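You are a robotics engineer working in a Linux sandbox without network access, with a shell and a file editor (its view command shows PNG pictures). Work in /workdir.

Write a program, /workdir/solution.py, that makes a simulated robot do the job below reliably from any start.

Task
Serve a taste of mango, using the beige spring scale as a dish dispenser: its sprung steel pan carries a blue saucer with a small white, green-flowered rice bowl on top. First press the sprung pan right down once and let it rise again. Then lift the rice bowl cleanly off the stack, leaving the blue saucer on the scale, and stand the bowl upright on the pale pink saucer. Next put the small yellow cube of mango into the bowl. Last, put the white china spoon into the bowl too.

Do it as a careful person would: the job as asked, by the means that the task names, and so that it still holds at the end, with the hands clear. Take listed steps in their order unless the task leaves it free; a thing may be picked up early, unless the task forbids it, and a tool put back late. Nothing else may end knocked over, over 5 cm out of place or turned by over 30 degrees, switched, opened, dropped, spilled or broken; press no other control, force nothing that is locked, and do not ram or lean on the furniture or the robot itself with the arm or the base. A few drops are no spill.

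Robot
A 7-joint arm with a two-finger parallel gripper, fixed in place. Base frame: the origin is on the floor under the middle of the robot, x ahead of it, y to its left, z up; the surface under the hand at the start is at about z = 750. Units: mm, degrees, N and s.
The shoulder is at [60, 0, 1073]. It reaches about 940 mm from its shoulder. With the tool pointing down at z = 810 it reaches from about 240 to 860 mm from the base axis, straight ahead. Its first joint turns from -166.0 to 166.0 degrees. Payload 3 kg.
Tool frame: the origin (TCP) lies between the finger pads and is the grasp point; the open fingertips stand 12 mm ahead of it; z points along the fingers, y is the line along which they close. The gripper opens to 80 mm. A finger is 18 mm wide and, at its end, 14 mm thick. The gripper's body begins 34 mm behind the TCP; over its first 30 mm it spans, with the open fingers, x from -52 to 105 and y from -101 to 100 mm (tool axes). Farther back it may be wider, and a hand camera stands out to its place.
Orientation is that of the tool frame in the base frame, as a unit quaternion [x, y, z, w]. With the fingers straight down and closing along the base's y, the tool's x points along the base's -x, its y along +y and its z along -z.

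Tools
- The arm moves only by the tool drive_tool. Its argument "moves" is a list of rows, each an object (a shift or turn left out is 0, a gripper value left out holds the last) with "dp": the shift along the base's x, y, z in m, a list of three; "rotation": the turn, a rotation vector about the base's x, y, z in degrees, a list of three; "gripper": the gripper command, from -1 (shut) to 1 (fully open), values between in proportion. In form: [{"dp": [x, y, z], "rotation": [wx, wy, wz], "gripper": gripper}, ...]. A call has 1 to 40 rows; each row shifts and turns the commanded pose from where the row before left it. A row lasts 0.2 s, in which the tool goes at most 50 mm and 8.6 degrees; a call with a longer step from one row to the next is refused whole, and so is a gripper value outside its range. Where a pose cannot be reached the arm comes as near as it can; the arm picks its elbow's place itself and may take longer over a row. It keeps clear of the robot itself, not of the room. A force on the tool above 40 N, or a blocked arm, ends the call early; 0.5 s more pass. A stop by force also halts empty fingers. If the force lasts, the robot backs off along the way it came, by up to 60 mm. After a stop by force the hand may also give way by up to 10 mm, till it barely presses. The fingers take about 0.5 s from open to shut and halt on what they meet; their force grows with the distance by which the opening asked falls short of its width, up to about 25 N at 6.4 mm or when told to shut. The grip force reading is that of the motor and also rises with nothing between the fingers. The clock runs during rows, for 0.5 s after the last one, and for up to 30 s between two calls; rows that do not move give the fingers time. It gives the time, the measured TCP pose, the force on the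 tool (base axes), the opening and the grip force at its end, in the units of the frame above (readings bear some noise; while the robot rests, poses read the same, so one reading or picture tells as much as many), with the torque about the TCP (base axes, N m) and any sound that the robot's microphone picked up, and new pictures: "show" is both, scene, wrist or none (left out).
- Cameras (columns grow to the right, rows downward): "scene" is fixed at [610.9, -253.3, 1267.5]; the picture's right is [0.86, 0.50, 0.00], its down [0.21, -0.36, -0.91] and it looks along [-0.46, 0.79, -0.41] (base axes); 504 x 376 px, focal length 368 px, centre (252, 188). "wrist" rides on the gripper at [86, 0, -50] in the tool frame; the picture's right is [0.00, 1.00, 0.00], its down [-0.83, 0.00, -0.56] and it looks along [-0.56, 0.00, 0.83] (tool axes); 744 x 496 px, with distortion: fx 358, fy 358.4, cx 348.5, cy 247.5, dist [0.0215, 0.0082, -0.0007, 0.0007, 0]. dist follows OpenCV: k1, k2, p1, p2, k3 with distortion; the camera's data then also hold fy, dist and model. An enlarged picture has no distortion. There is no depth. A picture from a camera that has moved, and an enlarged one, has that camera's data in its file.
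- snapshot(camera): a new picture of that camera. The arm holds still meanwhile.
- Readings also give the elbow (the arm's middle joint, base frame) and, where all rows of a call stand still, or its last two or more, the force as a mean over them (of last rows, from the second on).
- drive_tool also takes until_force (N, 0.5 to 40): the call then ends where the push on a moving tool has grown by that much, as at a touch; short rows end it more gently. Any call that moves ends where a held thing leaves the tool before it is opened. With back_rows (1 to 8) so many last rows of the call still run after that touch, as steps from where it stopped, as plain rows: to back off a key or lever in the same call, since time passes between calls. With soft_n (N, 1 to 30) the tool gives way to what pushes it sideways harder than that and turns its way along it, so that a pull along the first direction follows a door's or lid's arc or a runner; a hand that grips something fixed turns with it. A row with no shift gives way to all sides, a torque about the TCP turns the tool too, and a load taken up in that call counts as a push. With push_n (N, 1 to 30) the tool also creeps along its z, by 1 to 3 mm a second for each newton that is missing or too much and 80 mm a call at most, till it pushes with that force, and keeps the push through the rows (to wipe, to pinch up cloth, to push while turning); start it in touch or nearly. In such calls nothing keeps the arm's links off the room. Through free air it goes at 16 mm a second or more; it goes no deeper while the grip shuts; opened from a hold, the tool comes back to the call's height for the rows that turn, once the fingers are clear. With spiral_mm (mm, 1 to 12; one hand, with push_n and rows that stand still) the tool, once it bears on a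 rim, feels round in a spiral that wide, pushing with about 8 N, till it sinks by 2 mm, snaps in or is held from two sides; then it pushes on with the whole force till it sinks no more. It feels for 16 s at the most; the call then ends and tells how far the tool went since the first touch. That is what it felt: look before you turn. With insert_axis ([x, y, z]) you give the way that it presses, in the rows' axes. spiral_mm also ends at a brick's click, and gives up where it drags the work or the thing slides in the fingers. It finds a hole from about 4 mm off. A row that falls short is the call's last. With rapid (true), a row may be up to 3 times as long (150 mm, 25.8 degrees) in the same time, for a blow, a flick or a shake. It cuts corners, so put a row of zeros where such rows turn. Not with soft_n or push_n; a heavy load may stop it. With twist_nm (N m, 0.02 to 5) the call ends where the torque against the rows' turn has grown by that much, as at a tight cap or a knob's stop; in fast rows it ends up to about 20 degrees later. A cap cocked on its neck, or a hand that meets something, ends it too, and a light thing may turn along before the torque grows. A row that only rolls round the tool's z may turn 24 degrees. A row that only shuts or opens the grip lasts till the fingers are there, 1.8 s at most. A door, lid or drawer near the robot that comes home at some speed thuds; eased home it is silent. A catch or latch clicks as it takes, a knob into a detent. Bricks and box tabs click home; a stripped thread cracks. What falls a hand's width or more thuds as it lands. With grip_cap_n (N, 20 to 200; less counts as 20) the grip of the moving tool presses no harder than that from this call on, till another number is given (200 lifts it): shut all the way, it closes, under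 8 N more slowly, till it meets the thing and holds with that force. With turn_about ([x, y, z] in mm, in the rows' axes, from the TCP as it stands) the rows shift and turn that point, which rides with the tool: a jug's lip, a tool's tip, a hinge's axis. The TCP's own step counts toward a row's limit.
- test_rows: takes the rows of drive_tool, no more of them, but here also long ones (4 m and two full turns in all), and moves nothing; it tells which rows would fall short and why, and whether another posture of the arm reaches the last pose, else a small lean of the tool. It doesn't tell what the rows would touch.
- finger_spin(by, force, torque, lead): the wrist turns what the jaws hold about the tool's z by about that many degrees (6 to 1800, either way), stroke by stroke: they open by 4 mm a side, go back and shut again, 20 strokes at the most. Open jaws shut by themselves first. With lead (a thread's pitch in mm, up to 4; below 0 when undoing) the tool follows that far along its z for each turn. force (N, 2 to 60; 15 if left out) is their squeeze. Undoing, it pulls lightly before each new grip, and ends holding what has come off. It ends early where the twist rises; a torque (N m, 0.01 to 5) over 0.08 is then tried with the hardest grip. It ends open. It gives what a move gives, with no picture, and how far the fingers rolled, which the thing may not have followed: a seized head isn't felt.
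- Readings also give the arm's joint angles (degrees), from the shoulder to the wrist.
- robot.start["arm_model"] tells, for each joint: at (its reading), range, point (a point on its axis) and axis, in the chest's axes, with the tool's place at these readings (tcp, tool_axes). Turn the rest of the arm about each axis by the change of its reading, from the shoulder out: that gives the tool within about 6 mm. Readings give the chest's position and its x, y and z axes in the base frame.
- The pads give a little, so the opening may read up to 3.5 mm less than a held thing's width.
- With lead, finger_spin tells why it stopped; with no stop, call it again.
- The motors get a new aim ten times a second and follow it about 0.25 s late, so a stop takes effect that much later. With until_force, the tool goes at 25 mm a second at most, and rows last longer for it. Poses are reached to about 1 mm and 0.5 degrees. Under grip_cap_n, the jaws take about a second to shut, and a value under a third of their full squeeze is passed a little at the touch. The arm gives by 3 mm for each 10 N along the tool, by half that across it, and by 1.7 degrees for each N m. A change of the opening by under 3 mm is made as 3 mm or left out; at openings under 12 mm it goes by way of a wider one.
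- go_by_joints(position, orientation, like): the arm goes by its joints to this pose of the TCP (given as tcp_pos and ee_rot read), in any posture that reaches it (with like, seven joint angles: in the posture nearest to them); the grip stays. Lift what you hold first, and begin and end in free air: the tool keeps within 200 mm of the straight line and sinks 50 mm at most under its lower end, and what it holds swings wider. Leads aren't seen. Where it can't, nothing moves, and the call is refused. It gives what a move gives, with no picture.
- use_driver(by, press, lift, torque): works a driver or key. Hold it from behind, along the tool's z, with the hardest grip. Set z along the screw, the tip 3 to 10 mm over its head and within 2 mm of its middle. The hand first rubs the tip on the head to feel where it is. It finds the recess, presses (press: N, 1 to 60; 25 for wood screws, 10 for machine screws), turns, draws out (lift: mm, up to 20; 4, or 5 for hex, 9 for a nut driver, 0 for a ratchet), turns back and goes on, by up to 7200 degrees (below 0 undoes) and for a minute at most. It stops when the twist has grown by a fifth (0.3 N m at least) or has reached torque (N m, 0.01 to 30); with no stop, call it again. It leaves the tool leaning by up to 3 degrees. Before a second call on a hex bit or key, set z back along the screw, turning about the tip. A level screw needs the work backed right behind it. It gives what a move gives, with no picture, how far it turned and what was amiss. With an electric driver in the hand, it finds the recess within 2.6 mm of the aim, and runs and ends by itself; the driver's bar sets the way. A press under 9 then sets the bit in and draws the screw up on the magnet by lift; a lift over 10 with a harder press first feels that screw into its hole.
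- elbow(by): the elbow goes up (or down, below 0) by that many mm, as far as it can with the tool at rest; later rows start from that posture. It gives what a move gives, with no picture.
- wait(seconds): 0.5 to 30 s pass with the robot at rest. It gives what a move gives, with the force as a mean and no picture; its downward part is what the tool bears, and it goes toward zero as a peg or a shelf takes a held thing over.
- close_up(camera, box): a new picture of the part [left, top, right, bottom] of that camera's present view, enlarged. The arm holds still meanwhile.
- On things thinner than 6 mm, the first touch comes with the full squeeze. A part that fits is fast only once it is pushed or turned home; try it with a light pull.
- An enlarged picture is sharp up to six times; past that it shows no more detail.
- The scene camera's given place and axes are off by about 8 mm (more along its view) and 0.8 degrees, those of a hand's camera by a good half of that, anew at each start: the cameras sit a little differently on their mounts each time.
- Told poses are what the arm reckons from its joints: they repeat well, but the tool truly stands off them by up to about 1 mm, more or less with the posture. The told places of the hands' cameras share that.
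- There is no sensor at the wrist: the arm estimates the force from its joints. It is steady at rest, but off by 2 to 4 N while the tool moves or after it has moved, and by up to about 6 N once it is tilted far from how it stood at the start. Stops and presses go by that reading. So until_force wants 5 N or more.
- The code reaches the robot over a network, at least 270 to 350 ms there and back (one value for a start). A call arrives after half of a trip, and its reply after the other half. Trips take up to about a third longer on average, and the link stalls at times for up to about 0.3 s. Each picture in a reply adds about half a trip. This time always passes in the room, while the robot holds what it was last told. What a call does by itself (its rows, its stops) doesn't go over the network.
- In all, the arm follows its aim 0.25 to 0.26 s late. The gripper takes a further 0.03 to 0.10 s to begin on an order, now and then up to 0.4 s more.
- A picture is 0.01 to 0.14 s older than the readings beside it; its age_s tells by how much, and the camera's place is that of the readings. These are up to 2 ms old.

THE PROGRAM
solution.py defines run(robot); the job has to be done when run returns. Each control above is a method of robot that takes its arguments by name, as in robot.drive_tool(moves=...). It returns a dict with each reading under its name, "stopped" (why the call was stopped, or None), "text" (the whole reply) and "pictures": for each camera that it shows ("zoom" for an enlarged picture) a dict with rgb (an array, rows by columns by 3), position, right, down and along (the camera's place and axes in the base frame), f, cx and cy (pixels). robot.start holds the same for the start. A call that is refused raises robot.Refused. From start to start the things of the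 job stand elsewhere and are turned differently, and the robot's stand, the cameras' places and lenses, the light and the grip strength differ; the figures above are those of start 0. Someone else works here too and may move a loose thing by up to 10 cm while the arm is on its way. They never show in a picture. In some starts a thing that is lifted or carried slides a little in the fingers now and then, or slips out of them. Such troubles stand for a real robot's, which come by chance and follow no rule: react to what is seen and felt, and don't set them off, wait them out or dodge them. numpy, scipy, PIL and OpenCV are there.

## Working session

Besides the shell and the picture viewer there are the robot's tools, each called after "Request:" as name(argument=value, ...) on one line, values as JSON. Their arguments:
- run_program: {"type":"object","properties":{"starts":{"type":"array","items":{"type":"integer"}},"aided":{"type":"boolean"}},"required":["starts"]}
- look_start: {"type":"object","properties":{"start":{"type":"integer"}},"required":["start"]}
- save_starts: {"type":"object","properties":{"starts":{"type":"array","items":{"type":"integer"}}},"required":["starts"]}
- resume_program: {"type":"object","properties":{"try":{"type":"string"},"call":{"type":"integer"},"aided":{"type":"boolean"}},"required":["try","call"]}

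Start 0 reads:
clock: 0.0
tcp_pos: [316.6, 419.6, 1241.3]
ee_rot: [0.0, 1.0, 0.0, 0.0]
ft_force: [0.0, 0.0, 0.0]
ft_torque: [0.0, 0.0, 0.0]
finger_gap: 80.1
gripper_force: 0.1
joint angles: [57.2, -12.2, 1.2, 107.1, 0.2, 85.0, 58.4]
elbow: [66.1, 13.0, 1399.2]
chest position: [-0.1, 0.1, 1072.7]
chest axes: [[1.0, 0.0, 0.0], [0.0, 1.0, 0.0], [0.0, 0.0, 1.0]]
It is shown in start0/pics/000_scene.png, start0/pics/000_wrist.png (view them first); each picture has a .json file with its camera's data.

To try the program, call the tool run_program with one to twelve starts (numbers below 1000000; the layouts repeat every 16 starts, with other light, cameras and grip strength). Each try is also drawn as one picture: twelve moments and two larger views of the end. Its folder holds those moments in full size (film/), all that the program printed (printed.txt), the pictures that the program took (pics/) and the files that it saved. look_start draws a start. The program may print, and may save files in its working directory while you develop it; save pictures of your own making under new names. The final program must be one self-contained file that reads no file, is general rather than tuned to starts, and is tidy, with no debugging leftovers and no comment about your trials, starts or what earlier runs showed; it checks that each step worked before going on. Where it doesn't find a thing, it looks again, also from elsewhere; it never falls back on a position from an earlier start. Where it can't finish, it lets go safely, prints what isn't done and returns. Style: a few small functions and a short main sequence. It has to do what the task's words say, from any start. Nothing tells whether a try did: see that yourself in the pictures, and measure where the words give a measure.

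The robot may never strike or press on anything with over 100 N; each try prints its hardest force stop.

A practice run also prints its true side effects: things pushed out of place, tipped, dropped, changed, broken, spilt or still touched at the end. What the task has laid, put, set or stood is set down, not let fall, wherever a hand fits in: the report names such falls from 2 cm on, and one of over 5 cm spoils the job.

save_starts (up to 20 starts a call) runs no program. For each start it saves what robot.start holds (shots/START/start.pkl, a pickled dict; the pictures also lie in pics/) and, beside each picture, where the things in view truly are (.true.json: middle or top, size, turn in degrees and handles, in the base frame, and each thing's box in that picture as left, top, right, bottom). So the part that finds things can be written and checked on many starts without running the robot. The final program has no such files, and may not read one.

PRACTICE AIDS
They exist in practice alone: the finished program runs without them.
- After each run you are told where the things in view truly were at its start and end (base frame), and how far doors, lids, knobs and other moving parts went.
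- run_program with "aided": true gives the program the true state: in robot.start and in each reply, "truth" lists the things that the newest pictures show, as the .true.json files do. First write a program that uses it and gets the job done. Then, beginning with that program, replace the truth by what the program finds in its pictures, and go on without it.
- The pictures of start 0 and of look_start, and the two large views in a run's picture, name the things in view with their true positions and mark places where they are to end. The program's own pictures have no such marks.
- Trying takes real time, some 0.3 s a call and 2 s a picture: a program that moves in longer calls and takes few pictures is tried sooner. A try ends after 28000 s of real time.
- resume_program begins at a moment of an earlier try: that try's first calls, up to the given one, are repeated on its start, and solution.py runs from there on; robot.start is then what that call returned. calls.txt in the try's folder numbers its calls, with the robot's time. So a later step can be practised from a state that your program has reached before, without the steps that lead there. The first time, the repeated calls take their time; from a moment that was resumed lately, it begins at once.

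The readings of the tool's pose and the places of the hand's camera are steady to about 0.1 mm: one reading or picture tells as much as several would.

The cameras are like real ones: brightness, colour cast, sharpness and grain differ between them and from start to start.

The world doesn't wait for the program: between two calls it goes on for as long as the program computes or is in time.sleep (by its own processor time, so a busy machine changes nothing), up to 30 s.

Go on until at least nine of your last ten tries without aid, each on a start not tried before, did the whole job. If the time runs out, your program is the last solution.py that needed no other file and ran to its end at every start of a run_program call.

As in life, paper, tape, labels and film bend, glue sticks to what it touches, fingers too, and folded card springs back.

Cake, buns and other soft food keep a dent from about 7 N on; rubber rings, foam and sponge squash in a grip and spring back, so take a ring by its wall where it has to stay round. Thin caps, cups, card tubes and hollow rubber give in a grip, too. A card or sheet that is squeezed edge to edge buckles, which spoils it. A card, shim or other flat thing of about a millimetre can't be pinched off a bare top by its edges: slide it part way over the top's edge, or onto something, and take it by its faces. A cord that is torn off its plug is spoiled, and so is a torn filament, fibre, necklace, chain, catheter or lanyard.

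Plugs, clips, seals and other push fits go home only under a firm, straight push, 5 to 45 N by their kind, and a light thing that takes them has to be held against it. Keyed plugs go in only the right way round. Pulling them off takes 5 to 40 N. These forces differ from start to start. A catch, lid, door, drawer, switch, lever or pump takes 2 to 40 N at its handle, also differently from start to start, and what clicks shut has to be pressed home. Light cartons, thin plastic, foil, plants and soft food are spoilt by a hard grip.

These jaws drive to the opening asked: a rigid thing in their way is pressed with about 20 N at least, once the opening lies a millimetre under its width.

```bash
cd /workdir; ls -laR . | head -50; cat start0/pics/*.json; nproc; free -g; python3 -c "import numpy, scipy, cv2, PIL, sys; print(numpy.__version__, scipy.__version__, cv2.__version__, PIL.__version__, sys.version)"; pip list 2>/dev/null
```

```text
.:
total 16
drwxr-xr-x  4 agent agent 4096 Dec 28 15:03 .
drwxr-xr-x 22 root  root  4096 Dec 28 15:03 ..
drwxr-xr-x  2 agent agent 4096 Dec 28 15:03 pics
drwxr-xr-x  3 agent agent 4096 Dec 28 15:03 start0

./pics:
total 8
drwxr-xr-x 2 agent agent 4096 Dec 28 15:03 .
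drwxr-xr-x 4 agent agent 4096 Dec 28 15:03 ..

./start0:
total 12
drwxr-xr-x 3 agent agent 4096 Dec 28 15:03 .
drwxr-xr-x 4 agent agent 4096 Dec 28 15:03 ..
drwxr-xr-x 2 agent agent 4096 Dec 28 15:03 pics

./start0/pics:
total 992
drwxr-xr-x 2 agent agent   4096 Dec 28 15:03 .
drwxr-xr-x 3 agent agent   4096 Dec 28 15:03 ..
-rw-r--r-- 1 agent agent    192 Jan  1  1970 000_scene.json
-rw-r--r-- 1 agent agent 376459 Jan  1  1970 000_scene.png
-rw-r--r-- 1 agent agent    270 Jan  1  1970 000_wrist.json
-rw-r--r-- 1 agent agent 620452 Jan  1  1970 000_wrist.png
{"position": [610.9, -253.3, 1267.5], "right": [0.8649, 0.502, 0.0], "down": [0.2078, -0.358, -0.9103], "along": [-0.457, 0.7873, -0.414], "f": 367.7, "cx": 252.0, "cy": 188.0, "age_s": 0.033}{"position": [229.6, 420.5, 1292.3], "right": [-0.002, 1.0, 0.0001], "down": [0.8261, 0.0016, 0.5636], "along": [0.5636, 0.0011, -0.8261], "f": 358.0, "cx": 348.5, "cy": 247.5, "fy": 358.4, "dist": [0.0215, 0.0082, -0.0007, 0.0007, 0], "model": "radial", "age_s": 0.036}2
               total        used        free      shared  buff/cache   available
Mem:               3           0           3           0           0           3
Swap:              0           0           0
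2.3.5 1.16.1 4.12.0 12.3.0 3.13.15 (main, Aug  5 2026, 12:25:43) [GCC 15.3.0]
```

View /workdir/start0/pics/000_scene.png

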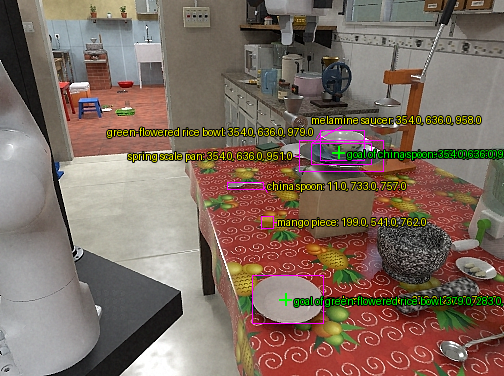

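View /workdir/start0/pics/000_wrist.png

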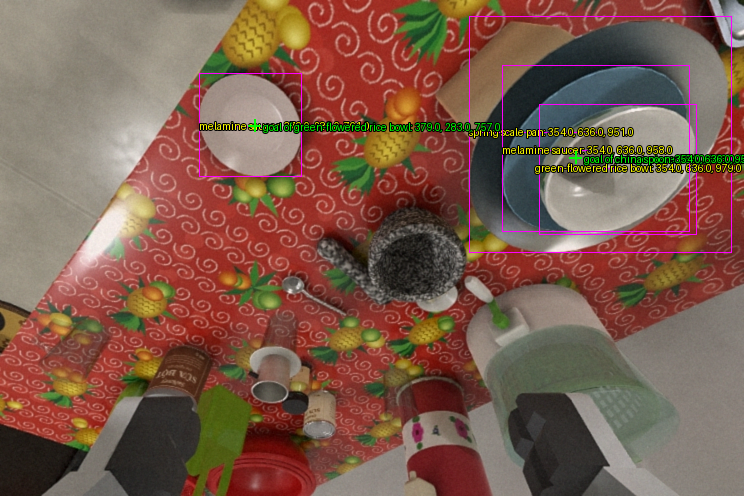

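Request:
save_starts(starts=[0,1,2,3,4,5,6,7,8,9,10,11,12,13,14,15])

```text
shots/0: start.pkl, pics/000_scene.true.json, pics/000_wrist.true.json
shots/1: start.pkl, pics/000_scene.true.json, pics/000_wrist.true.json
shots/2: start.pkl, pics/000_scene.true.json, pics/000_wrist.true.json
shots/3: start.pkl, pics/000_scene.true.json, pics/000_wrist.true.json
shots/4: start.pkl, pics/000_scene.true.json, pics/000_wrist.true.json
shots/5: start.pkl, pics/000_scene.true.json, pics/000_wrist.true.json
shots/6: start.pkl, pics/000_scene.true.json, pics/000_wrist.true.json
shots/7: start.pkl, pics/000_scene.true.json, pics/000_wrist.true.json
shots/8: start.pkl, pics/000_scene.true.json, pics/000_wrist.true.json
shots/9: start.pkl, pics/000_scene.true.json, pics/000_wrist.true.json
shots/10: start.pkl, pics/000_scene.true.json, pics/000_wrist.true.json
shots/11: start.pkl, pics/000_scene.true.json, pics/000_wrist.true.json
shots/12: start.pkl, pics/000_scene.true.json, pics/000_wrist.true.json
shots/13: start.pkl, pics/000_scene.true.json, pics/000_wrist.true.json
shots/14: start.pkl, pics/000_scene.true.json, pics/000_wrist.true.json
shots/15: start.pkl, pics/000_scene.true.json, pics/000_wrist.true.json
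```

```bash
cd /workdir; ls -R shots | head -40; cat shots/0/pics/*.true.json
```

```text
shots:
0
1
10
11
12
13
14
15
2
3
4
5
6
7
8
9

shots/0:
pics
start.pkl

shots/0/pics:
000_scene.json
000_scene.png
000_scene.true.json
000_wrist.json
000_wrist.png
000_wrist.true.json

shots/1:
pics
start.pkl

shots/1/pics:
000_scene.json
000_scene.png
000_scene.true.json
000_wrist.json
000_wrist.png
{"time_s": 0.0, "things": [{"name": "spring scale pan", "centre": [354.0, 636.0, 951.0], "moves": "slides", "axis": [0.0, 0.0, -1.0], "now": 2.2, "shut_open": [0.0, 22.0], "box": [299, 140, 383, 171]}, {"name": "green-flowered rice bowl", "centre": [354.0, 636.0, 979.0], "size": [108.0, 103.0, 56.0], "yaw": -135.0, "tilt": 0, "foot_top_z": [951.0, 1007.0], "box": [320, 130, 364, 160]}, {"name": "melamine saucer", "centre": [379.0, 283.0, 761.0], "size": [140.0, 133.0, 22.0], "yaw": 93.0, "tilt": 0, "foot_top_z": [750.0, 772.0], "box": [252, 275, 323, 323]}, {"name": "mango piece", "centre": [199.0, 541.0, 762.0], "size": [32.0, 28.0, 24.0], "yaw": -156.0, "tilt": 0, "foot_top_z": [750.0, 774.0], "box": [261, 216, 273, 228]}, {"name": "china spoon", "centre": [11.0, 733.0, 757.0], "size": [125.0, 42.0, 15.0], "yaw": -138.0, "tilt": 0, "foot_top_z": [750.0, 765.0], "box": [227, 182, 263, 189]}, {"name": "melamine saucer", "centre": [354.0, 636.0, 958.0], "size": [150.0, 143.0, 22.0], "yaw": -135.0, "tilt": 0, "foot_top_z": [947.0, 969.0], "box": [311, 143, 371, 164]}]}{"time_s": 0.0, "things": [{"name": "spring scale pan", "centre": [354.0, 636.0, 951.0], "moves": "slides", "axis": [0.0, 0.0, -1.0], "now": 2.2, "shut_open": [0.0, 22.0], "box": [469, 16, 731, 252]}, {"name": "green-flowered rice bowl", "centre": [354.0, 636.0, 979.0], "size": [108.0, 103.0, 56.0], "yaw": -135.0, "tilt": 0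, "foot_top_z": [951.0, 1007.0], "box": [539, 104, 696, 234]}, {"name": "melamine saucer", "centre": [379.0, 283.0, 761.0], "size": [140.0, 133.0, 22.0], "yaw": 93.0, "tilt": 0, "foot_top_z": [750.0, 772.0], "box": [199, 73, 301, 176]}, {"name": "mango piece", "centre": [199.0, 541.0, 762.0], "size": [32.0, 28.0, 24.0], "yaw": -156.0, "tilt": 0, "foot_top_z": [750.0, 774.0]}, {"name": "china spoon", "centre": [11.0, 733.0, 757.0], "size": [125.0, 42.0, 15.0], "yaw": -138.0, "tilt": 0, "foot_top_z": [750.0, 765.0]}, {"name": "melamine saucer", "centre": [354.0, 636.0, 958.0], "size": [150.0, 143.0, 22.0], "yaw": -135.0, "tilt": 0, "foot_top_z": [947.0, 969.0], "box": [502, 65, 689, 231]}]}
```

```bash
cd /workdir; cat > summ.py <<'E'
import json,pickle,sys
import numpy as np
for s in range(16):
    d=pickle.load(open(f'shots/{s}/start.pkl','rb'))
    t=json.load(open(f'shots/{s}/pics/000_scene.true.json'))['things']
    print(s,'tcp',d['tcp_pos'],d['ee_rot'],'cam',d['pictures']['scene']['position'],d['pictures']['scene']['along'],d['pictures']['scene']['f'])
    for x in t:
        print('    ',x['name'][:14],x['centre'],x.get('size'),x.get('yaw'),x.get('foot_top_z'),x.get('now',''),x.get('shut_open',''),x.get('box'))
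d=pickle.load(open(f'shots/0/start.pkl','rb'))
for k,v in d.items():
    if k!='pictures': print(k,v)
print({k:(v if k!='rgb' else v.shape) for k,v in d['pictures']['wrist'].items()})
E
python3 summ.py
```

```text
0 tcp [316.6, 419.6, 1241.3] [0.0, 1.0, 0.0, 0.0] cam [ 610.9 -253.3 1267.5] [-0.457   0.7873 -0.414 ] 367.7
     spring scale p [354.0, 636.0, 951.0] None None None 2.2 [0.0, 22.0] [299, 140, 383, 171]
     green-flowered [354.0, 636.0, 979.0] [108.0, 103.0, 56.0] -135.0 [951.0, 1007.0]   [320, 130, 364, 160]
     melamine sauce [379.0, 283.0, 761.0] [140.0, 133.0, 22.0] 93.0 [750.0, 772.0]   [252, 275, 323, 323]
     mango piece [199.0, 541.0, 762.0] [32.0, 28.0, 24.0] -156.0 [750.0, 774.0]   [261, 216, 273, 228]
     china spoon [11.0, 733.0, 757.0] [125.0, 42.0, 15.0] -138.0 [750.0, 765.0]   [227, 182, 263, 189]
     melamine sauce [354.0, 636.0, 958.0] [150.0, 143.0, 22.0] -135.0 [947.0, 969.0]   [311, 143, 371, 164]
1 tcp [65.0, 469.1, 1238.2] [0.0, 1.0, -0.001, -0.001] cam [ 826.8 -562.1 1336.3] [-0.4382  0.8355 -0.3316] 516.5
     spring scale p [424.0, 636.0, 951.0] None None None 2.2 [0.0, 22.0] [289, 149, 374, 178]
     green-flowered [424.0, 636.0, 979.0] [108.0, 103.0, 56.0] -135.0 [951.0, 1007.0]   [310, 137, 354, 166]
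     melamine sauce [505.0, 317.0, 761.0] [140.0, 133.0, 22.0] 32.0 [750.0, 772.0]   [276, 277, 345, 315]
     mango piece [308.0, 485.0, 762.0] [32.0, 28.0, 24.0] 139.0 [750.0, 774.0]   [254, 239, 269, 253]
     china spoon [189.0, 739.0, 757.0] [125.0, 42.0, 15.0] -28.0 [750.0, 765.0]   [251, 199, 279, 213]
     melamine sauce [424.0, 636.0, 958.0] [150.0, 143.0, 22.0] -135.0 [947.0, 969.0]   [301, 151, 361, 171]
2 tcp [286.9, 389.6, 1246.2] [0.0, 1.0, 0.0, 0.0] cam [ 597.4 -206.5 1238.4] [-0.5584  0.7504 -0.3536] 391.5
     spring scale p [318.0, 601.0, 951.0] None None None 2.2 [0.0, 22.0] [323, 164, 422, 199]
     green-flowered [318.0, 601.0, 979.0] [108.0, 103.0, 56.0] -135.0 [951.0, 1007.0]   [348, 152, 399, 187]
     melamine sauce [252.0, 309.0, 761.0] [140.0, 133.0, 22.0] 69.0 [750.0, 772.0]   [233, 283, 305, 329]
     mango piece [173.0, 651.0, 762.0] [32.0, 28.0, 24.0] 54.0 [750.0, 774.0]   [309, 226, 323, 238]
     china spoon [28.0, 529.0, 757.0] [125.0, 42.0, 15.0] -9.0 [750.0, 765.0]   [231, 227, 265, 243]
     melamine sauce [318.0, 601.0, 958.0] [150.0, 143.0, 22.0] -135.0 [947.0, 969.0]   [336, 167, 407, 192]
3 tcp [255.1, 353.3, 1285.9] [0.0, 1.0, 0.0, 0.0] cam [-413.1  273.6 1323.1] [ 0.903   0.1589 -0.3992] 412.1
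     spring scale p [424.0, 636.0, 951.0] None None None 2.2 [0.0, 22.0] [115, 161, 209, 195]
     green-flowered [424.0, 636.0, 979.0] [108.0, 103.0, 56.0] -135.0 [951.0, 1007.0]   [137, 150, 186, 184]
     melamine sauce [436.0, 330.0, 761.0] [140.0, 133.0, 22.0] -112.0 [750.0, 772.0]   [264, 244, 323, 277]
     mango piece [244.0, 675.0, 762.0] [32.0, 28.0, 24.0] 85.0 [750.0, 774.0]   [110, 285, 130, 302]
     china spoon [193.0, 528.0, 757.0] [125.0, 42.0, 15.0] -174.0 [750.0, 765.0]   [162, 300, 188, 344]
     melamine sauce [424.0, 636.0, 958.0] [150.0, 143.0, 22.0] -135.0 [947.0, 969.0]   [129, 164, 196, 190]
4 tcp [-110.8, 490.6, 1228.4] [-0.002, 1.0, 0.002, 0.0] cam [ 520.4 -443.  1281.8] [-0.3383  0.8449 -0.4143] 378.4
     spring scale p [354.0, 566.0, 951.0] None None None 2.2 [0.0, 22.0] [297, 135, 376, 163]
     green-flowered [354.0, 566.0, 979.0] [108.0, 103.0, 56.0] -135.0 [951.0, 1007.0]   [317, 125, 358, 152]
     melamine sauce [441.0, 181.0, 761.0] [140.0, 133.0, 22.0] -11.0 [750.0, 772.0]   [297, 277, 370, 326]
     mango piece [59.0, 583.0, 762.0] [32.0, 28.0, 24.0] -74.0 [750.0, 774.0]   [234, 188, 244, 198]
     china spoon [163.0, 682.0, 757.0] [125.0, 42.0, 15.0] 179.0 [750.0, 765.0]   [262, 182, 297, 193]
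     melamine sauce [354.0, 566.0, 958.0] [150.0, 143.0, 22.0] -135.0 [947.0, 969.0]   [308, 137, 365, 157]
5 tcp [215.3, 340.2, 1264.7] [-0.001, 1.0, 0.0, 0.001] cam [ 828.9 -572.1 1349.8] [-0.4076  0.851  -0.3311] 516.5
     spring scale p [460.0, 601.0, 951.0] None None None 2.2 [0.0, 22.0] [275, 153, 361, 183]
     green-flowered [460.0, 601.0, 979.0] [108.0, 103.0, 56.0] -135.0 [951.0, 1007.0]   [296, 141, 341, 171]
     melamine sauce [513.0, 325.0, 761.0] [140.0, 133.0, 22.0] 140.0 [750.0, 772.0]   [264, 274, 331, 311]
     mango piece [296.0, 705.0, 762.0] [32.0, 28.0, 24.0] 37.0 [750.0, 774.0]   [266, 209, 278, 219]
     china spoon [276.0, 617.0, 757.0] [125.0, 42.0, 15.0] -26.0 [750.0, 765.0]   [238, 219, 270, 233]
     melamine sauce [460.0, 601.0, 958.0] [150.0, 143.0, 22.0] -135.0 [947.0, 969.0]   [287, 155, 349, 176]
6 tcp [277.8, 418.2, 1245.5] [0.0, 1.0, 0.0, 0.0] cam [-407.1  322.3 1243.5] [ 0.9465 -0.0191 -0.3221] 445.0
     spring scale p [424.0, 566.0, 951.0] None None None 2.2 [0.0, 22.0] [58, 178, 168, 217]
     green-flowered [424.0, 566.0, 979.0] [108.0, 103.0, 56.0] -135.0 [951.0, 1007.0]   [83, 165, 141, 203]
     melamine sauce [439.0, 196.0, 761.0] [140.0, 133.0, 22.0] 161.0 [750.0, 772.0]   [264, 259, 329, 293]
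     mango piece [288.0, 582.0, 762.0] [32.0, 28.0, 24.0] 54.0 [750.0, 774.0]   [85, 310, 107, 331]
     china spoon [263.0, 373.0, 757.0] [125.0, 42.0, 15.0] -8.0 [750.0, 765.0]   [200, 308, 224, 356]
     melamine sauce [424.0, 566.0, 958.0] [150.0, 143.0, 22.0] -135.0 [947.0, 969.0]   [74, 181, 153, 209]
     spring scale n [370.0, 602.0, 853.0] None None None 35.2 [0.0, 360.0] [90, 245, 98, 266]
7 tcp [456.5, 164.6, 1291.6] [0.0, 1.0, 0.0, 0.0] cam [ 971.2    4.1 1347.8] [-0.76    0.4527 -0.4663] 386.7
     spring scale p [389.0, 672.0, 951.0] None None None 2.2 [0.0, 22.0] [319, 147, 411, 184]
     green-flowered [389.0, 672.0, 979.0] [108.0, 103.0, 56.0] -135.0 [951.0, 1007.0]   [343, 138, 391, 173]
     melamine sauce [487.0, 298.0, 761.0] [140.0, 133.0, 22.0] 89.0 [750.0, 772.0]   [214, 286, 285, 340]
     mango piece [142.0, 713.0, 762.0] [32.0, 28.0, 24.0] 6.0 [750.0, 774.0]   [301, 186, 313, 197]
     china spoon [53.0, 675.0, 757.0] [125.0, 42.0, 15.0] -76.0 [750.0, 765.0]   [266, 178, 294, 191]
     melamine sauce [389.0, 672.0, 958.0] [150.0, 143.0, 22.0] -135.0 [947.0, 969.0]   [332, 151, 397, 178]
8 tcp [353.2, 289.9, 1298.6] [0.0, 1.0, 0.0, 0.0] cam [-351.1 1078.1 1336.2] [ 0.6292 -0.6408 -0.4399] 340.7
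     spring scale p [354.0, 636.0, 951.0] None None None 2.2 [0.0, 22.0] [133, 161, 216, 195]
     green-flowered [354.0, 636.0, 979.0] [108.0, 103.0, 56.0] -135.0 [951.0, 1007.0]   [152, 153, 195, 184]
     melamine sauce [472.0, 314.0, 761.0] [140.0, 133.0, 22.0] -53.0 [750.0, 772.0]   [217, 180, 256, 198]
     mango piece [307.0, 451.0, 762.0] [32.0, 28.0, 24.0] -30.0 [750.0, 774.0]   [235, 216, 246, 227]
     china spoon [38.0, 734.0, 757.0] [125.0, 42.0, 15.0] -115.0 [750.0, 765.0]   [202, 309, 260, 335]
     melamine sauce [354.0, 636.0, 958.0] [150.0, 143.0, 22.0] -135.0 [947.0, 969.0]   [145, 165, 205, 189]
9 tcp [280.1, 276.2, 1286.3] [0.0, 1.0, 0.0, 0.0] cam [-507.   462.3 1359.6] [ 0.9189 -0.0509 -0.3912] 475.8
     spring scale p [424.0, 636.0, 951.0] None None None 2.2 [0.0, 22.0] [93, 170, 196, 209]
     green-flowered [424.0, 636.0, 979.0] [108.0, 103.0, 56.0] -135.0 [951.0, 1007.0]   [116, 159, 170, 197]
     melamine sauce [458.0, 233.0, 761.0] [140.0, 133.0, 22.0] 48.0 [750.0, 772.0]   [297, 239, 357, 272]
     mango piece [241.0, 459.0, 762.0] [32.0, 28.0, 24.0] 62.0 [750.0, 774.0]   [223, 309, 242, 329]
     china spoon [234.0, 723.0, 757.0] [125.0, 42.0, 15.0] 120.0 [750.0, 765.0]   [57, 316, 125, 342]
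     melamine sauce [424.0, 636.0, 958.0] [150.0, 143.0, 22.0] -135.0 [947.0, 969.0]   [108, 174, 181, 203]
10 tcp [431.2, 178.0, 1329.4] [0.0, 1.0, 0.0, 0.0] cam [ 637.3 -760.2 1429.7] [-0.3163  0.8615 -0.3972] 516.5
     spring scale p [389.0, 601.0, 951.0] None None None 2.2 [0.0, 22.0] [298, 136, 374, 164]
     green-flowered [389.0, 601.0, 979.0] [108.0, 103.0, 56.0] -135.0 [951.0, 1007.0]   [317, 126, 356, 154]
     melamine sauce [489.0, 190.0, 761.0] [140.0, 133.0, 22.0] -167.0 [750.0, 772.0]   [306, 275, 371, 312]
     mango piece [369.0, 366.0, 762.0] [32.0, 28.0, 24.0] -28.0 [750.0, 774.0]   [297, 242, 312, 256]
     china spoon [105.0, 542.0, 757.0] [125.0, 42.0, 15.0] -36.0 [750.0, 765.0]   [222, 201, 248, 216]
     melamine sauce [389.0, 601.0, 958.0] [150.0, 143.0, 22.0] -135.0 [947.0, 969.0]   [308, 139, 363, 158]
11 tcp [72.5, 454.1, 1320.9] [0.001, 1.0, -0.001, -0.001] cam [-488.2  403.  1216.7] [ 0.9702 -0.0531 -0.2363] 339.1
     spring scale p [424.0, 566.0, 951.0] None None None 2.2 [0.0, 22.0] [132, 193, 212, 220]
     green-flowered [424.0, 566.0, 979.0] [108.0, 103.0, 56.0] -135.0 [951.0, 1007.0]   [151, 183, 192, 208]
     melamine sauce [554.0, 238.0, 761.0] [140.0, 133.0, 22.0] -44.0 [750.0, 772.0]   [262, 239, 304, 259]
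     mango piece [121.0, 554.0, 762.0] [32.0, 28.0, 24.0] 13.0 [750.0, 774.0]   [151, 330, 166, 350]
     china spoon [215.0, 461.0, 757.0] [125.0, 42.0, 15.0] 161.0 [750.0, 765.0]   [192, 298, 220, 328]
     melamine sauce [424.0, 566.0, 958.0] [150.0, 143.0, 22.0] -135.0 [947.0, 969.0]   [144, 195, 200, 213]
12 tcp [44.0, 397.3, 1235.4] [-0.001, 1.0, 0.0, 0.0] cam [-579.7  371.5 1323.6] [ 0.9309  0.0678 -0.359 ] 447.1
     spring scale p [389.0, 601.0, 951.0] None None None 2.2 [0.0, 22.0] [137, 174, 228, 207]
     green-flowered [389.0, 601.0, 979.0] [108.0, 103.0, 56.0] -135.0 [951.0, 1007.0]   [158, 162, 206, 195]
     melamine sauce [478.0, 216.0, 761.0] [140.0, 133.0, 22.0] -106.0 [750.0, 772.0]   [312, 237, 366, 264]
     mango piece [301.0, 658.0, 762.0] [32.0, 28.0, 24.0] 146.0 [750.0, 774.0]   [145, 272, 163, 289]
     china spoon [179.0, 771.0, 757.0] [125.0, 42.0, 15.0] -65.0 [750.0, 765.0]   [51, 300, 115, 321]
     melamine sauce [389.0, 601.0, 958.0] [150.0, 143.0, 22.0] -135.0 [947.0, 969.0]   [150, 177, 215, 200]
13 tcp [168.8, 454.6, 1263.9] [0.0, 1.0, 0.0, 0.0] cam [ 759.6 -334.2 1233.3] [-0.5527  0.7551 -0.3526] 368.2
     spring scale p [389.0, 601.0, 951.0] None None None 2.2 [0.0, 22.0] [308, 136, 388, 163]
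     green-flowered [389.0, 601.0, 979.0] [108.0, 103.0, 56.0] -135.0 [951.0, 1007.0]   [328, 125, 369, 151]
     melamine sauce [488.0, 202.0, 761.0] [140.0, 133.0, 22.0] 156.0 [750.0, 772.0]   [270, 272, 343, 318]
     mango piece [290.0, 337.0, 762.0] [32.0, 28.0, 24.0] -138.0 [750.0, 774.0]   [255, 233, 268, 246]
     china spoon [126.0, 701.0, 757.0] [125.0, 42.0, 15.0] 141.0 [750.0, 765.0]   [273, 178, 289, 193]
     melamine sauce [389.0, 601.0, 958.0] [150.0, 143.0, 22.0] -135.0 [947.0, 969.0]   [319, 138, 376, 156]
14 tcp [276.0, 426.1, 1277.0] [0.0, 1.0, 0.0, 0.0] cam [-445.3  703.1 1195.8] [ 0.9134 -0.3113 -0.2624] 392.9
     spring scale p [424.0, 636.0, 951.0] None None None 2.2 [0.0, 22.0] [107, 178, 204, 211]
     green-flowered [424.0, 636.0, 979.0] [108.0, 103.0, 56.0] -135.0 [951.0, 1007.0]   [130, 165, 180, 197]
     melamine sauce [518.0, 230.0, 761.0] [140.0, 133.0, 22.0] 99.0 [750.0, 772.0]   [277, 223, 325, 244]
     mango piece [515.0, 434.0, 762.0] [32.0, 28.0, 24.0] 37.0 [750.0, 774.0]   [227, 239, 241, 251]
     china spoon [182.0, 634.0, 757.0] [125.0, 42.0, 15.0] -3.0 [750.0, 765.0]   [167, 311, 189, 357]
     melamine sauce [424.0, 636.0, 958.0] [150.0, 143.0, 22.0] -135.0 [947.0, 969.0]   [122, 180, 191, 202]
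15 tcp [131.1, 454.3, 1237.1] [0.0, 1.0, 0.0, 0.0] cam [  596.8 -1195.8  1522.5] [-0.1524  0.9242 -0.3503] 516.5
     spring scale p [424.0, 566.0, 951.0] None None None 2.2 [0.0, 22.0] [254, 149, 312, 170]
     green-flowered [424.0, 566.0, 979.0] [108.0, 103.0, 56.0] -135.0 [951.0, 1007.0]   [268, 141, 299, 162]
     melamine sauce [607.0, 135.0, 761.0] [140.0, 133.0, 22.0] 40.0 [750.0, 772.0]   [304, 256, 353, 282]
     mango piece [348.0, 429.0, 762.0] [32.0, 28.0, 24.0] -23.0 [750.0, 774.0]   [250, 218, 261, 227]
     china spoon [182.0, 622.0, 757.0] [125.0, 42.0, 15.0] 63.0 [750.0, 765.0]   [210, 194, 233, 206]
     melamine sauce [424.0, 566.0, 958.0] [150.0, 143.0, 22.0] -135.0 [947.0, 969.0]   [262, 151, 304, 165]
stopped None
text clock: 0.0
tcp_pos: [316.6, 419.6, 1241.3]
ee_rot: [0.0, 1.0, 0.0, 0.0]
ft_force: [0.0, 0.0, 0.0]
ft_torque: [0.0, 0.0, 0.0]
finger_gap: 80.1
gripper_force: 0.1
joint angles: [57.2, -12.2, 1.2, 107.1, 0.2, 85.0, 58.4]
elbow: [66.1, 13.0, 1399.2]
chest position: [-0.1, 0.1, 1072.7]
chest axes: [[1.0, 0.0, 0.0], [0.0, 1.0, 0.0], [0.0, 0.0, 1.0]]
clock 0.0
tcp_pos [316.6, 419.6, 1241.3]
ee_rot [0.0, 1.0, 0.0, 0.0]
ft_force [0.0, 0.0, 0.0]
ft_torque [0.0, 0.0, 0.0]
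finger_gap 80.1
gripper_force 0.1
joint angles [57.2, -12.2, 1.2, 107.1, 0.2, 85.0, 58.4]
elbow [66.1, 13.0, 1399.2]
chest position [-0.1, 0.1, 1072.7]
chest axes [[1.0, 0.0, 0.0], [0.0, 1.0, 0.0], [0.0, 0.0, 1.0]]
arm_model {'at': [57.23, -12.15, 1.17, 107.13, 0.25, 85.01, 58.36], 'range': [[-164.0, 164.0], [-99.0, 99.0], [-164.0, 164.0], [6.0, 174.0], [-164.0, 164.0], [-33.0, 179.0], [-209.0, 119.0]], 'point': [[60.0, 0.0, 0.0], [60.0, 0.0, 0.0], [24.0, -55.9, 308.9], [66.2, 12.8, 326.3], [270.4, 344.7, 375.1], [270.4, 344.7, 375.1], [316.6, 419.6, 268.2]], 'axis': [[0.0, 0.0, 1.0], [-0.8408, 0.5413, 0.0], [-0.1139, -0.177, 0.9776], [-0.8514, 0.5245, -0.0043], [0.5228, 0.848, -0.0868], [-0.8512, 0.5248, 0.0], [0.0001, 0.0002, -1.0]], 'slides': [False, False, False, False, False, False, False], 'tcp': [316.6, 419.6, 168.2], 'tool_axes': [[-1.0, 0.0002, -0.0001], [0.0002, 1.0, 0.0002], [0.0001, 0.0002, -1.0]]}
{'position': array([ 229.6,  420.5, 1292.3]), 'right': array([-2.e-03,  1.e+00,  1.e-04]), 'down': array([0.8261, 0.0016, 0.5636]), 'along': array([ 0.5636,  0.0011, -0.8261]), 'f': 358.0, 'cx': 348.5, 'cy': 247.5, 'fy': 358.4, 'dist': array([ 0.0215,  0.0082, -0.0007,  0.0007,  0.    ]), 'model': 'radial', 'age_s': 0.036, 'rgb': (496, 744, 3)}
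```

```bash
cd /workdir; mkdir -p v; python3 -c "
import cv2,numpy as np
for k in range(2):
    ims=[cv2.imread(f'shots/{s}/pics/000_scene.png') for s in range(8*k,8*k+8)]+[np.zeros((376,504,3),np.uint8)]
    cv2.imwrite(f'v/scenes{k}.png',np.vstack([np.hstack(ims[i*3:i*3+3]) for i in range(3)]))
ims=[cv2.resize(cv2.imread(f'shots/{s}/pics/000_wrist.png'),(496,331),interpolation=cv2.INTER_AREA) for s in range(16)]
cv2.imwrite('v/wrists.png',np.vstack([np.hstack(ims[i*4:i*4+4]) for i in range(4)]))
"
```

```text
(no output)
```

View /workdir/v/scenes0.png

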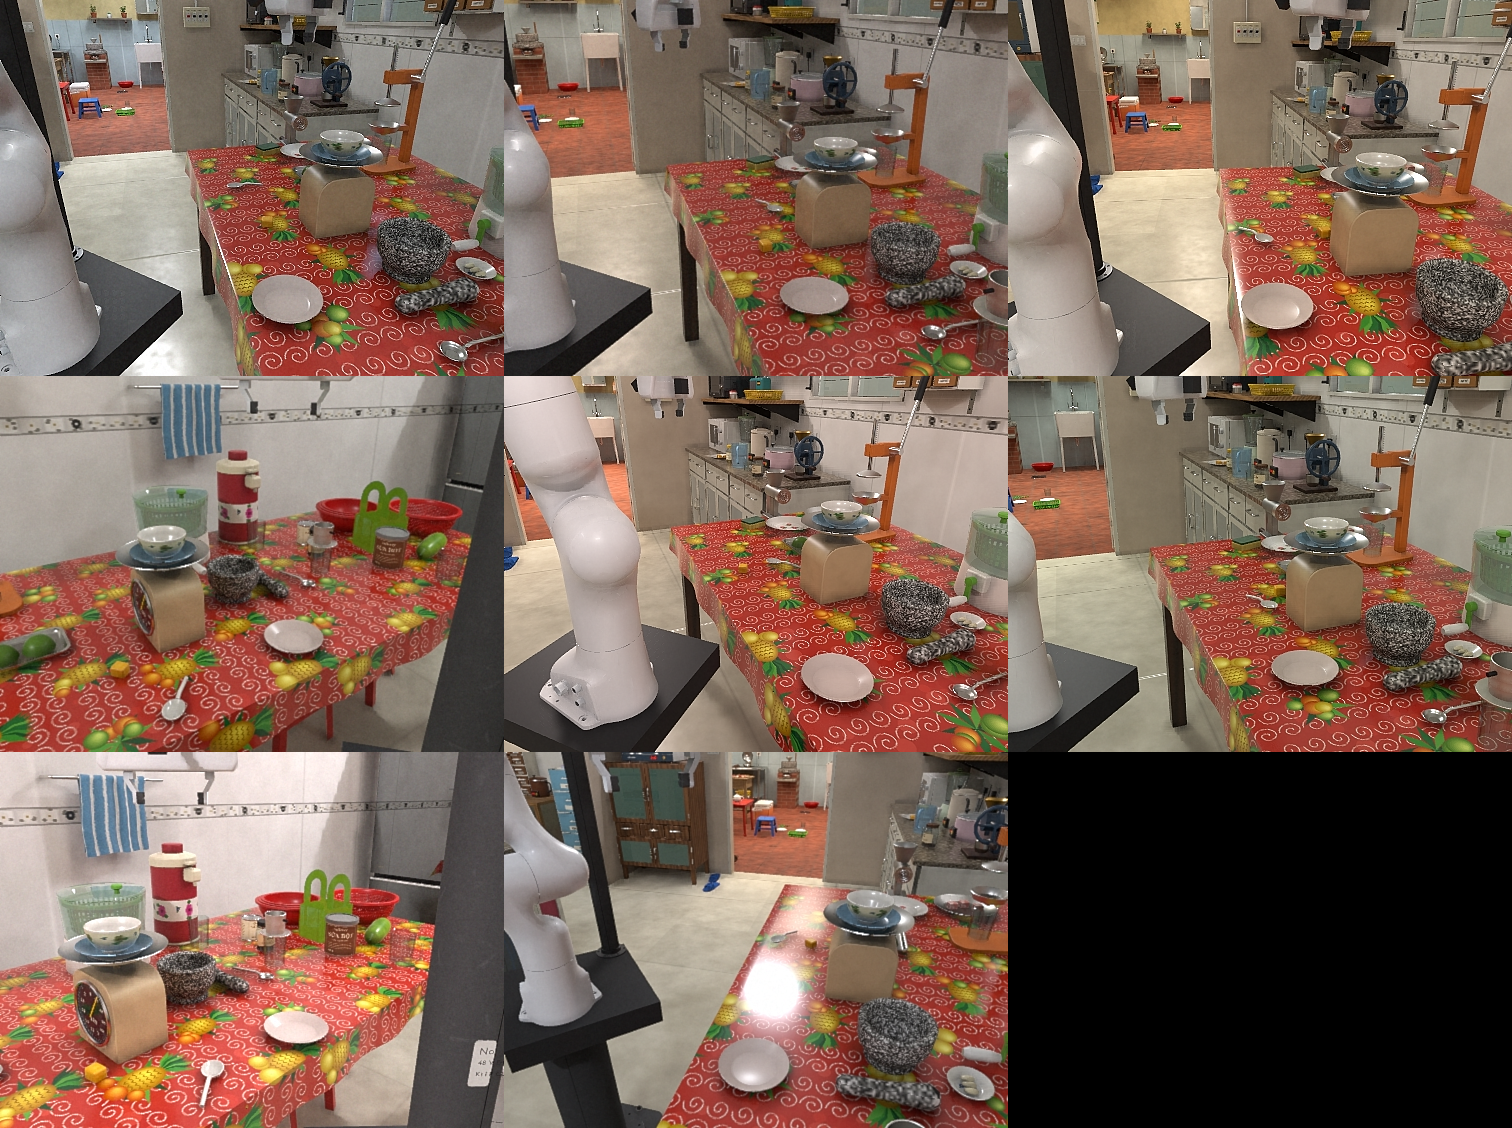

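View /workdir/v/scenes1.png

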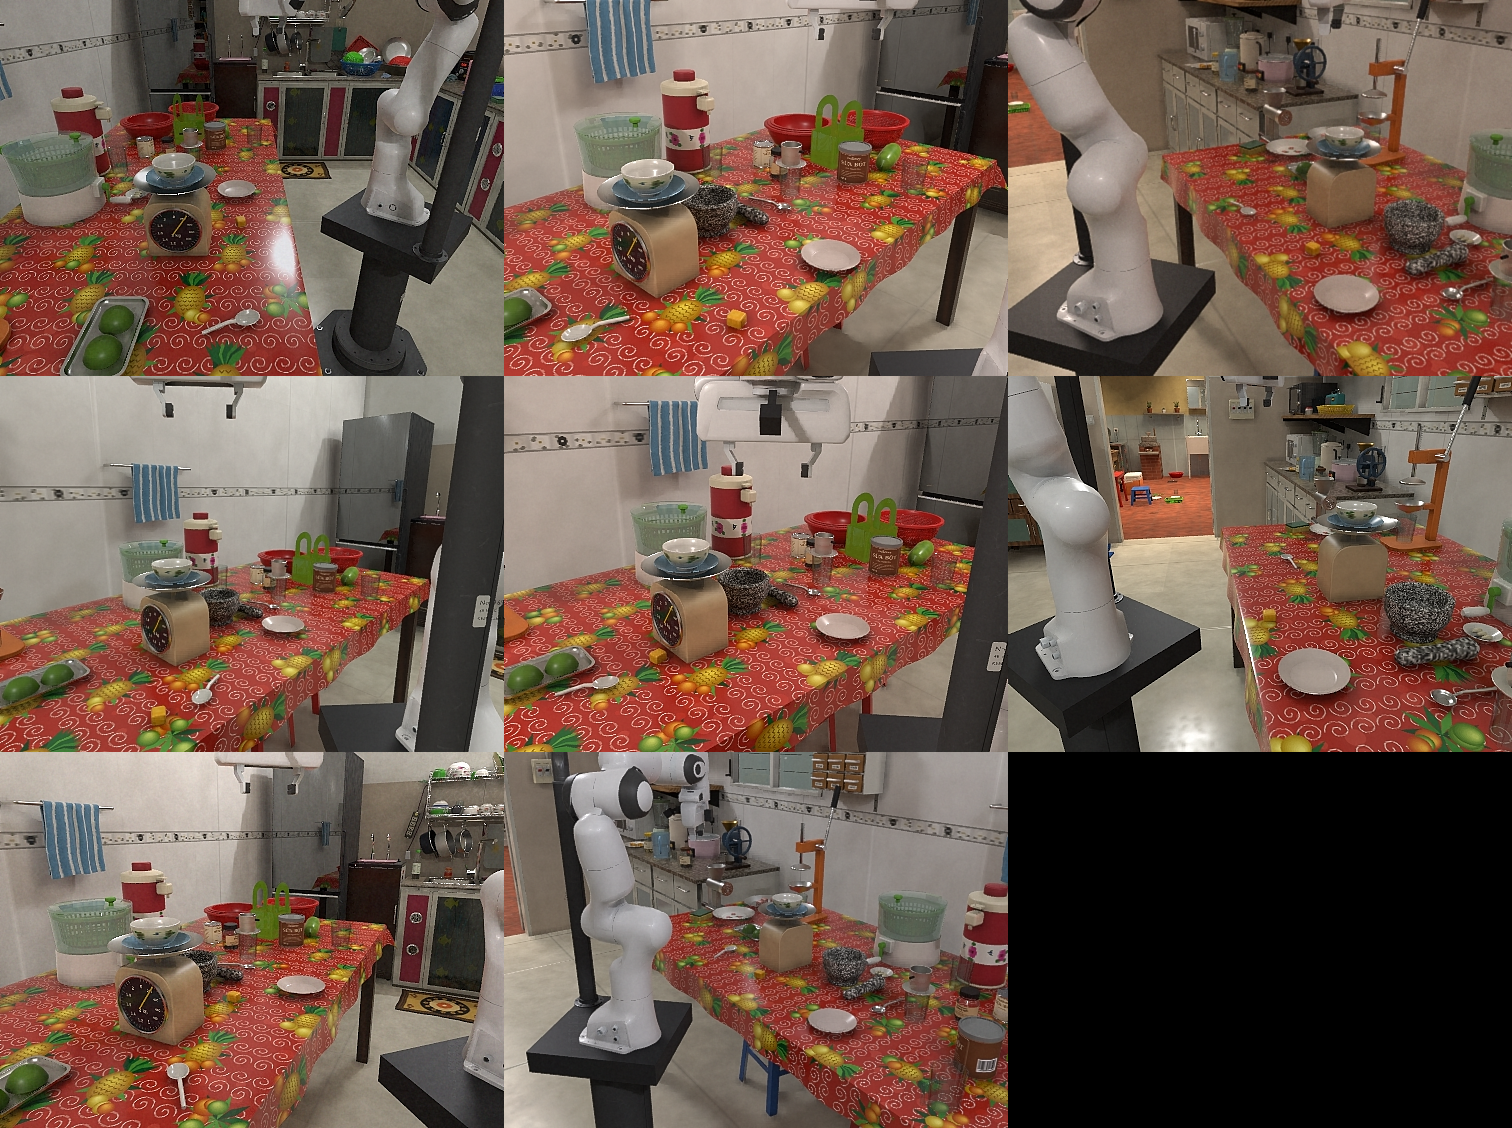

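View /workdir/v/wrists.png

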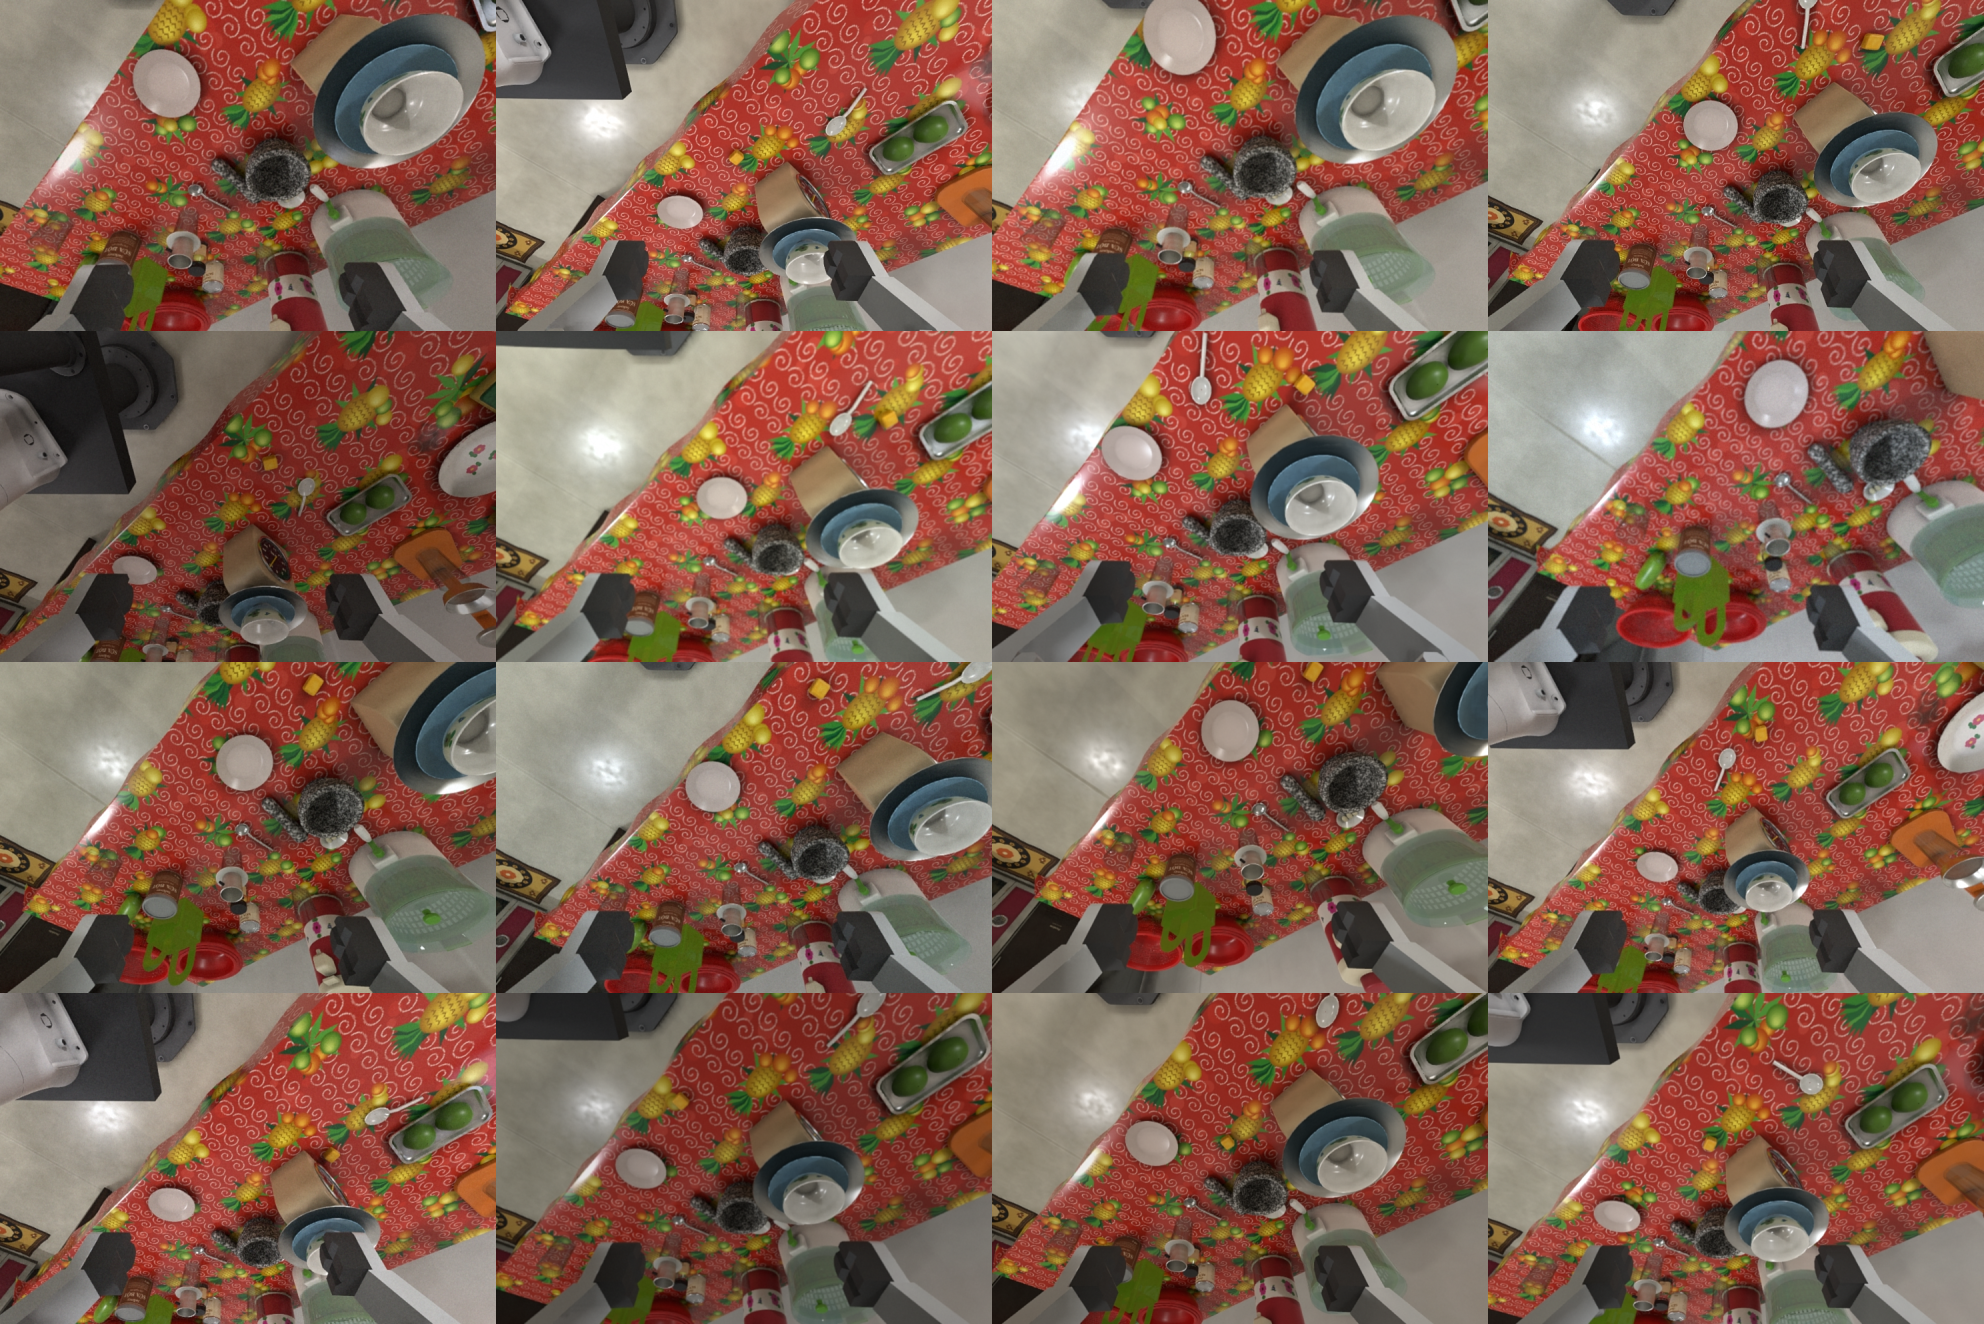

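```bash
cd /workdir; cat > solution.py <<'E'
import pickle
import numpy as np
from scipy.spatial.transform import Rotation as Rot

DOWN = Rot.from_quat([0, 1, 0, 0])
def orient(heading, pitch=0, roll=0):
    return Rot.from_euler('ZYX', [heading, pitch, roll], degrees=True) * DOWN

class Arm:
    def __init__(s, robot):
        s.robot = robot; s.last = robot.start; s.log = []
    @property
    def pos(s): return np.array(s.last['tcp_pos'], float)
    @property
    def rot(s): return Rot.from_quat(s.last['ee_rot'])
    def go(s, pos, rot=None, grip=None, step=45, **kw):
        rot = s.rot if rot is None else rot
        d = np.array(pos) - s.pos
        w = (rot * s.rot.inv()).as_rotvec(degrees=True)
        n = int(max(1, np.ceil(np.linalg.norm(d) / step), np.ceil(np.linalg.norm(w) / 8)))
        row = {'dp': list(d / n / 1000), 'rotation': list(w / n)}
        if grip is not None: row['gripper'] = grip / 40 - 1
        s.last = s.robot.drive_tool(moves=[row] * n, **kw)
        print('go', np.round(pos), 'err', np.round(s.pos - pos, 1), round(np.degrees((rot * s.rot.inv()).magnitude()), 2), s.last['stopped'], 'F', s.last['ft_force'], 'gap', s.last['finger_gap'], s.last['gripper_force'], 'q', s.last['joint angles'], 't', s.last['clock'])
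    def snap(s, tag, cam='wrist'):
        r = s.robot.snapshot(camera=cam)
        s.log.append((tag, s.pos, s.rot.as_quat(), r['pictures'][cam], r.get('truth')))
        return r['pictures'][cam]
    def zoom(s, tag, p, pt, half, cam='wrist'):
        v = np.array(pt) - p['position']; z = v @ p['along']
        u = p['cx'] + p['f'] * (v @ p['right']) / z; w = p['cy'] + p['f'] * (v @ p['down']) / z
        h = half * p['f'] / z
        H, W = p['rgb'].shape[:2]
        r = s.robot.close_up(camera=cam, box=[int(max(0, u - h)), int(max(0, w - h)), int(min(W, u + h)), int(min(H, w + h))])
        print(r['text'], r.keys(), {k: (v if k != 'rgb' else v.shape) for k, v in r['pictures']['zoom'].items()})
        s.log.append((tag, s.pos, s.rot.as_quat(), r['pictures']['zoom'], r.get('truth')))
    def look(s, pt, dist, heading, pitch=0):
        R = orient(heading, pitch)
        s.go(np.array(pt) - R.apply(np.array([86, 0, -50]) + dist * np.array([-.5636, 0, .8261])), R)

def run(robot):
    a = Arm(robot)
    T = robot.start['truth']
    print(T)
    get = lambda n: [t for t in T if n in t['name']]
    bowl = np.array(get('bowl')[0]['centre']); mango = np.array(get('mango')[0]['centre']); spoon = np.array(get('spoon')[0]['centre'])
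    pink = np.array(min(get('saucer'), key=lambda t: t['centre'][2])['centre'])
    sc = robot.start['pictures']['scene']
    a.zoom('sc_stack', sc, bowl, 130, 'scene')
    a.zoom('sc_spoon', sc, spoon, 80, 'scene')
    a.zoom('sc_pink', sc, pink, 90, 'scene')
    a.look([330, 480, 750], 560, 45, 25); a.snap('survey')
    a.look(bowl, 280, 50, 10); p = a.snap('stack'); a.zoom('stack_z', p, bowl, 130)
    a.look(bowl, 330, 50, -40); p = a.snap('stack_side'); a.zoom('stack_side_z', p, bowl, 130); a.zoom('bowl_side_z', p, bowl, 65)
    a.look(pink, 400, 45, 0); a.look(pink, 260, 45, 10); p = a.snap('pink'); a.zoom('pink_z', p, pink, 90)
    a.go(a.pos + [0, 0, 150])
    a.look(mango, 430, 90, 0); a.look(mango, 220, 90, 10); p = a.snap('mango'); a.zoom('mango_z', p, mango, 45)
    a.look(spoon, 230, 90, 30); p = a.snap('spoon'); a.zoom('spoon_z', p, spoon, 80)
    a.look(spoon, 260, 96, -15); p = a.snap('spoon_side'); a.zoom('spoon_side_z', p, spoon, 80)
    pickle.dump(a.log, open('log.pkl', 'wb'))
E
```

```text
(no output)
```

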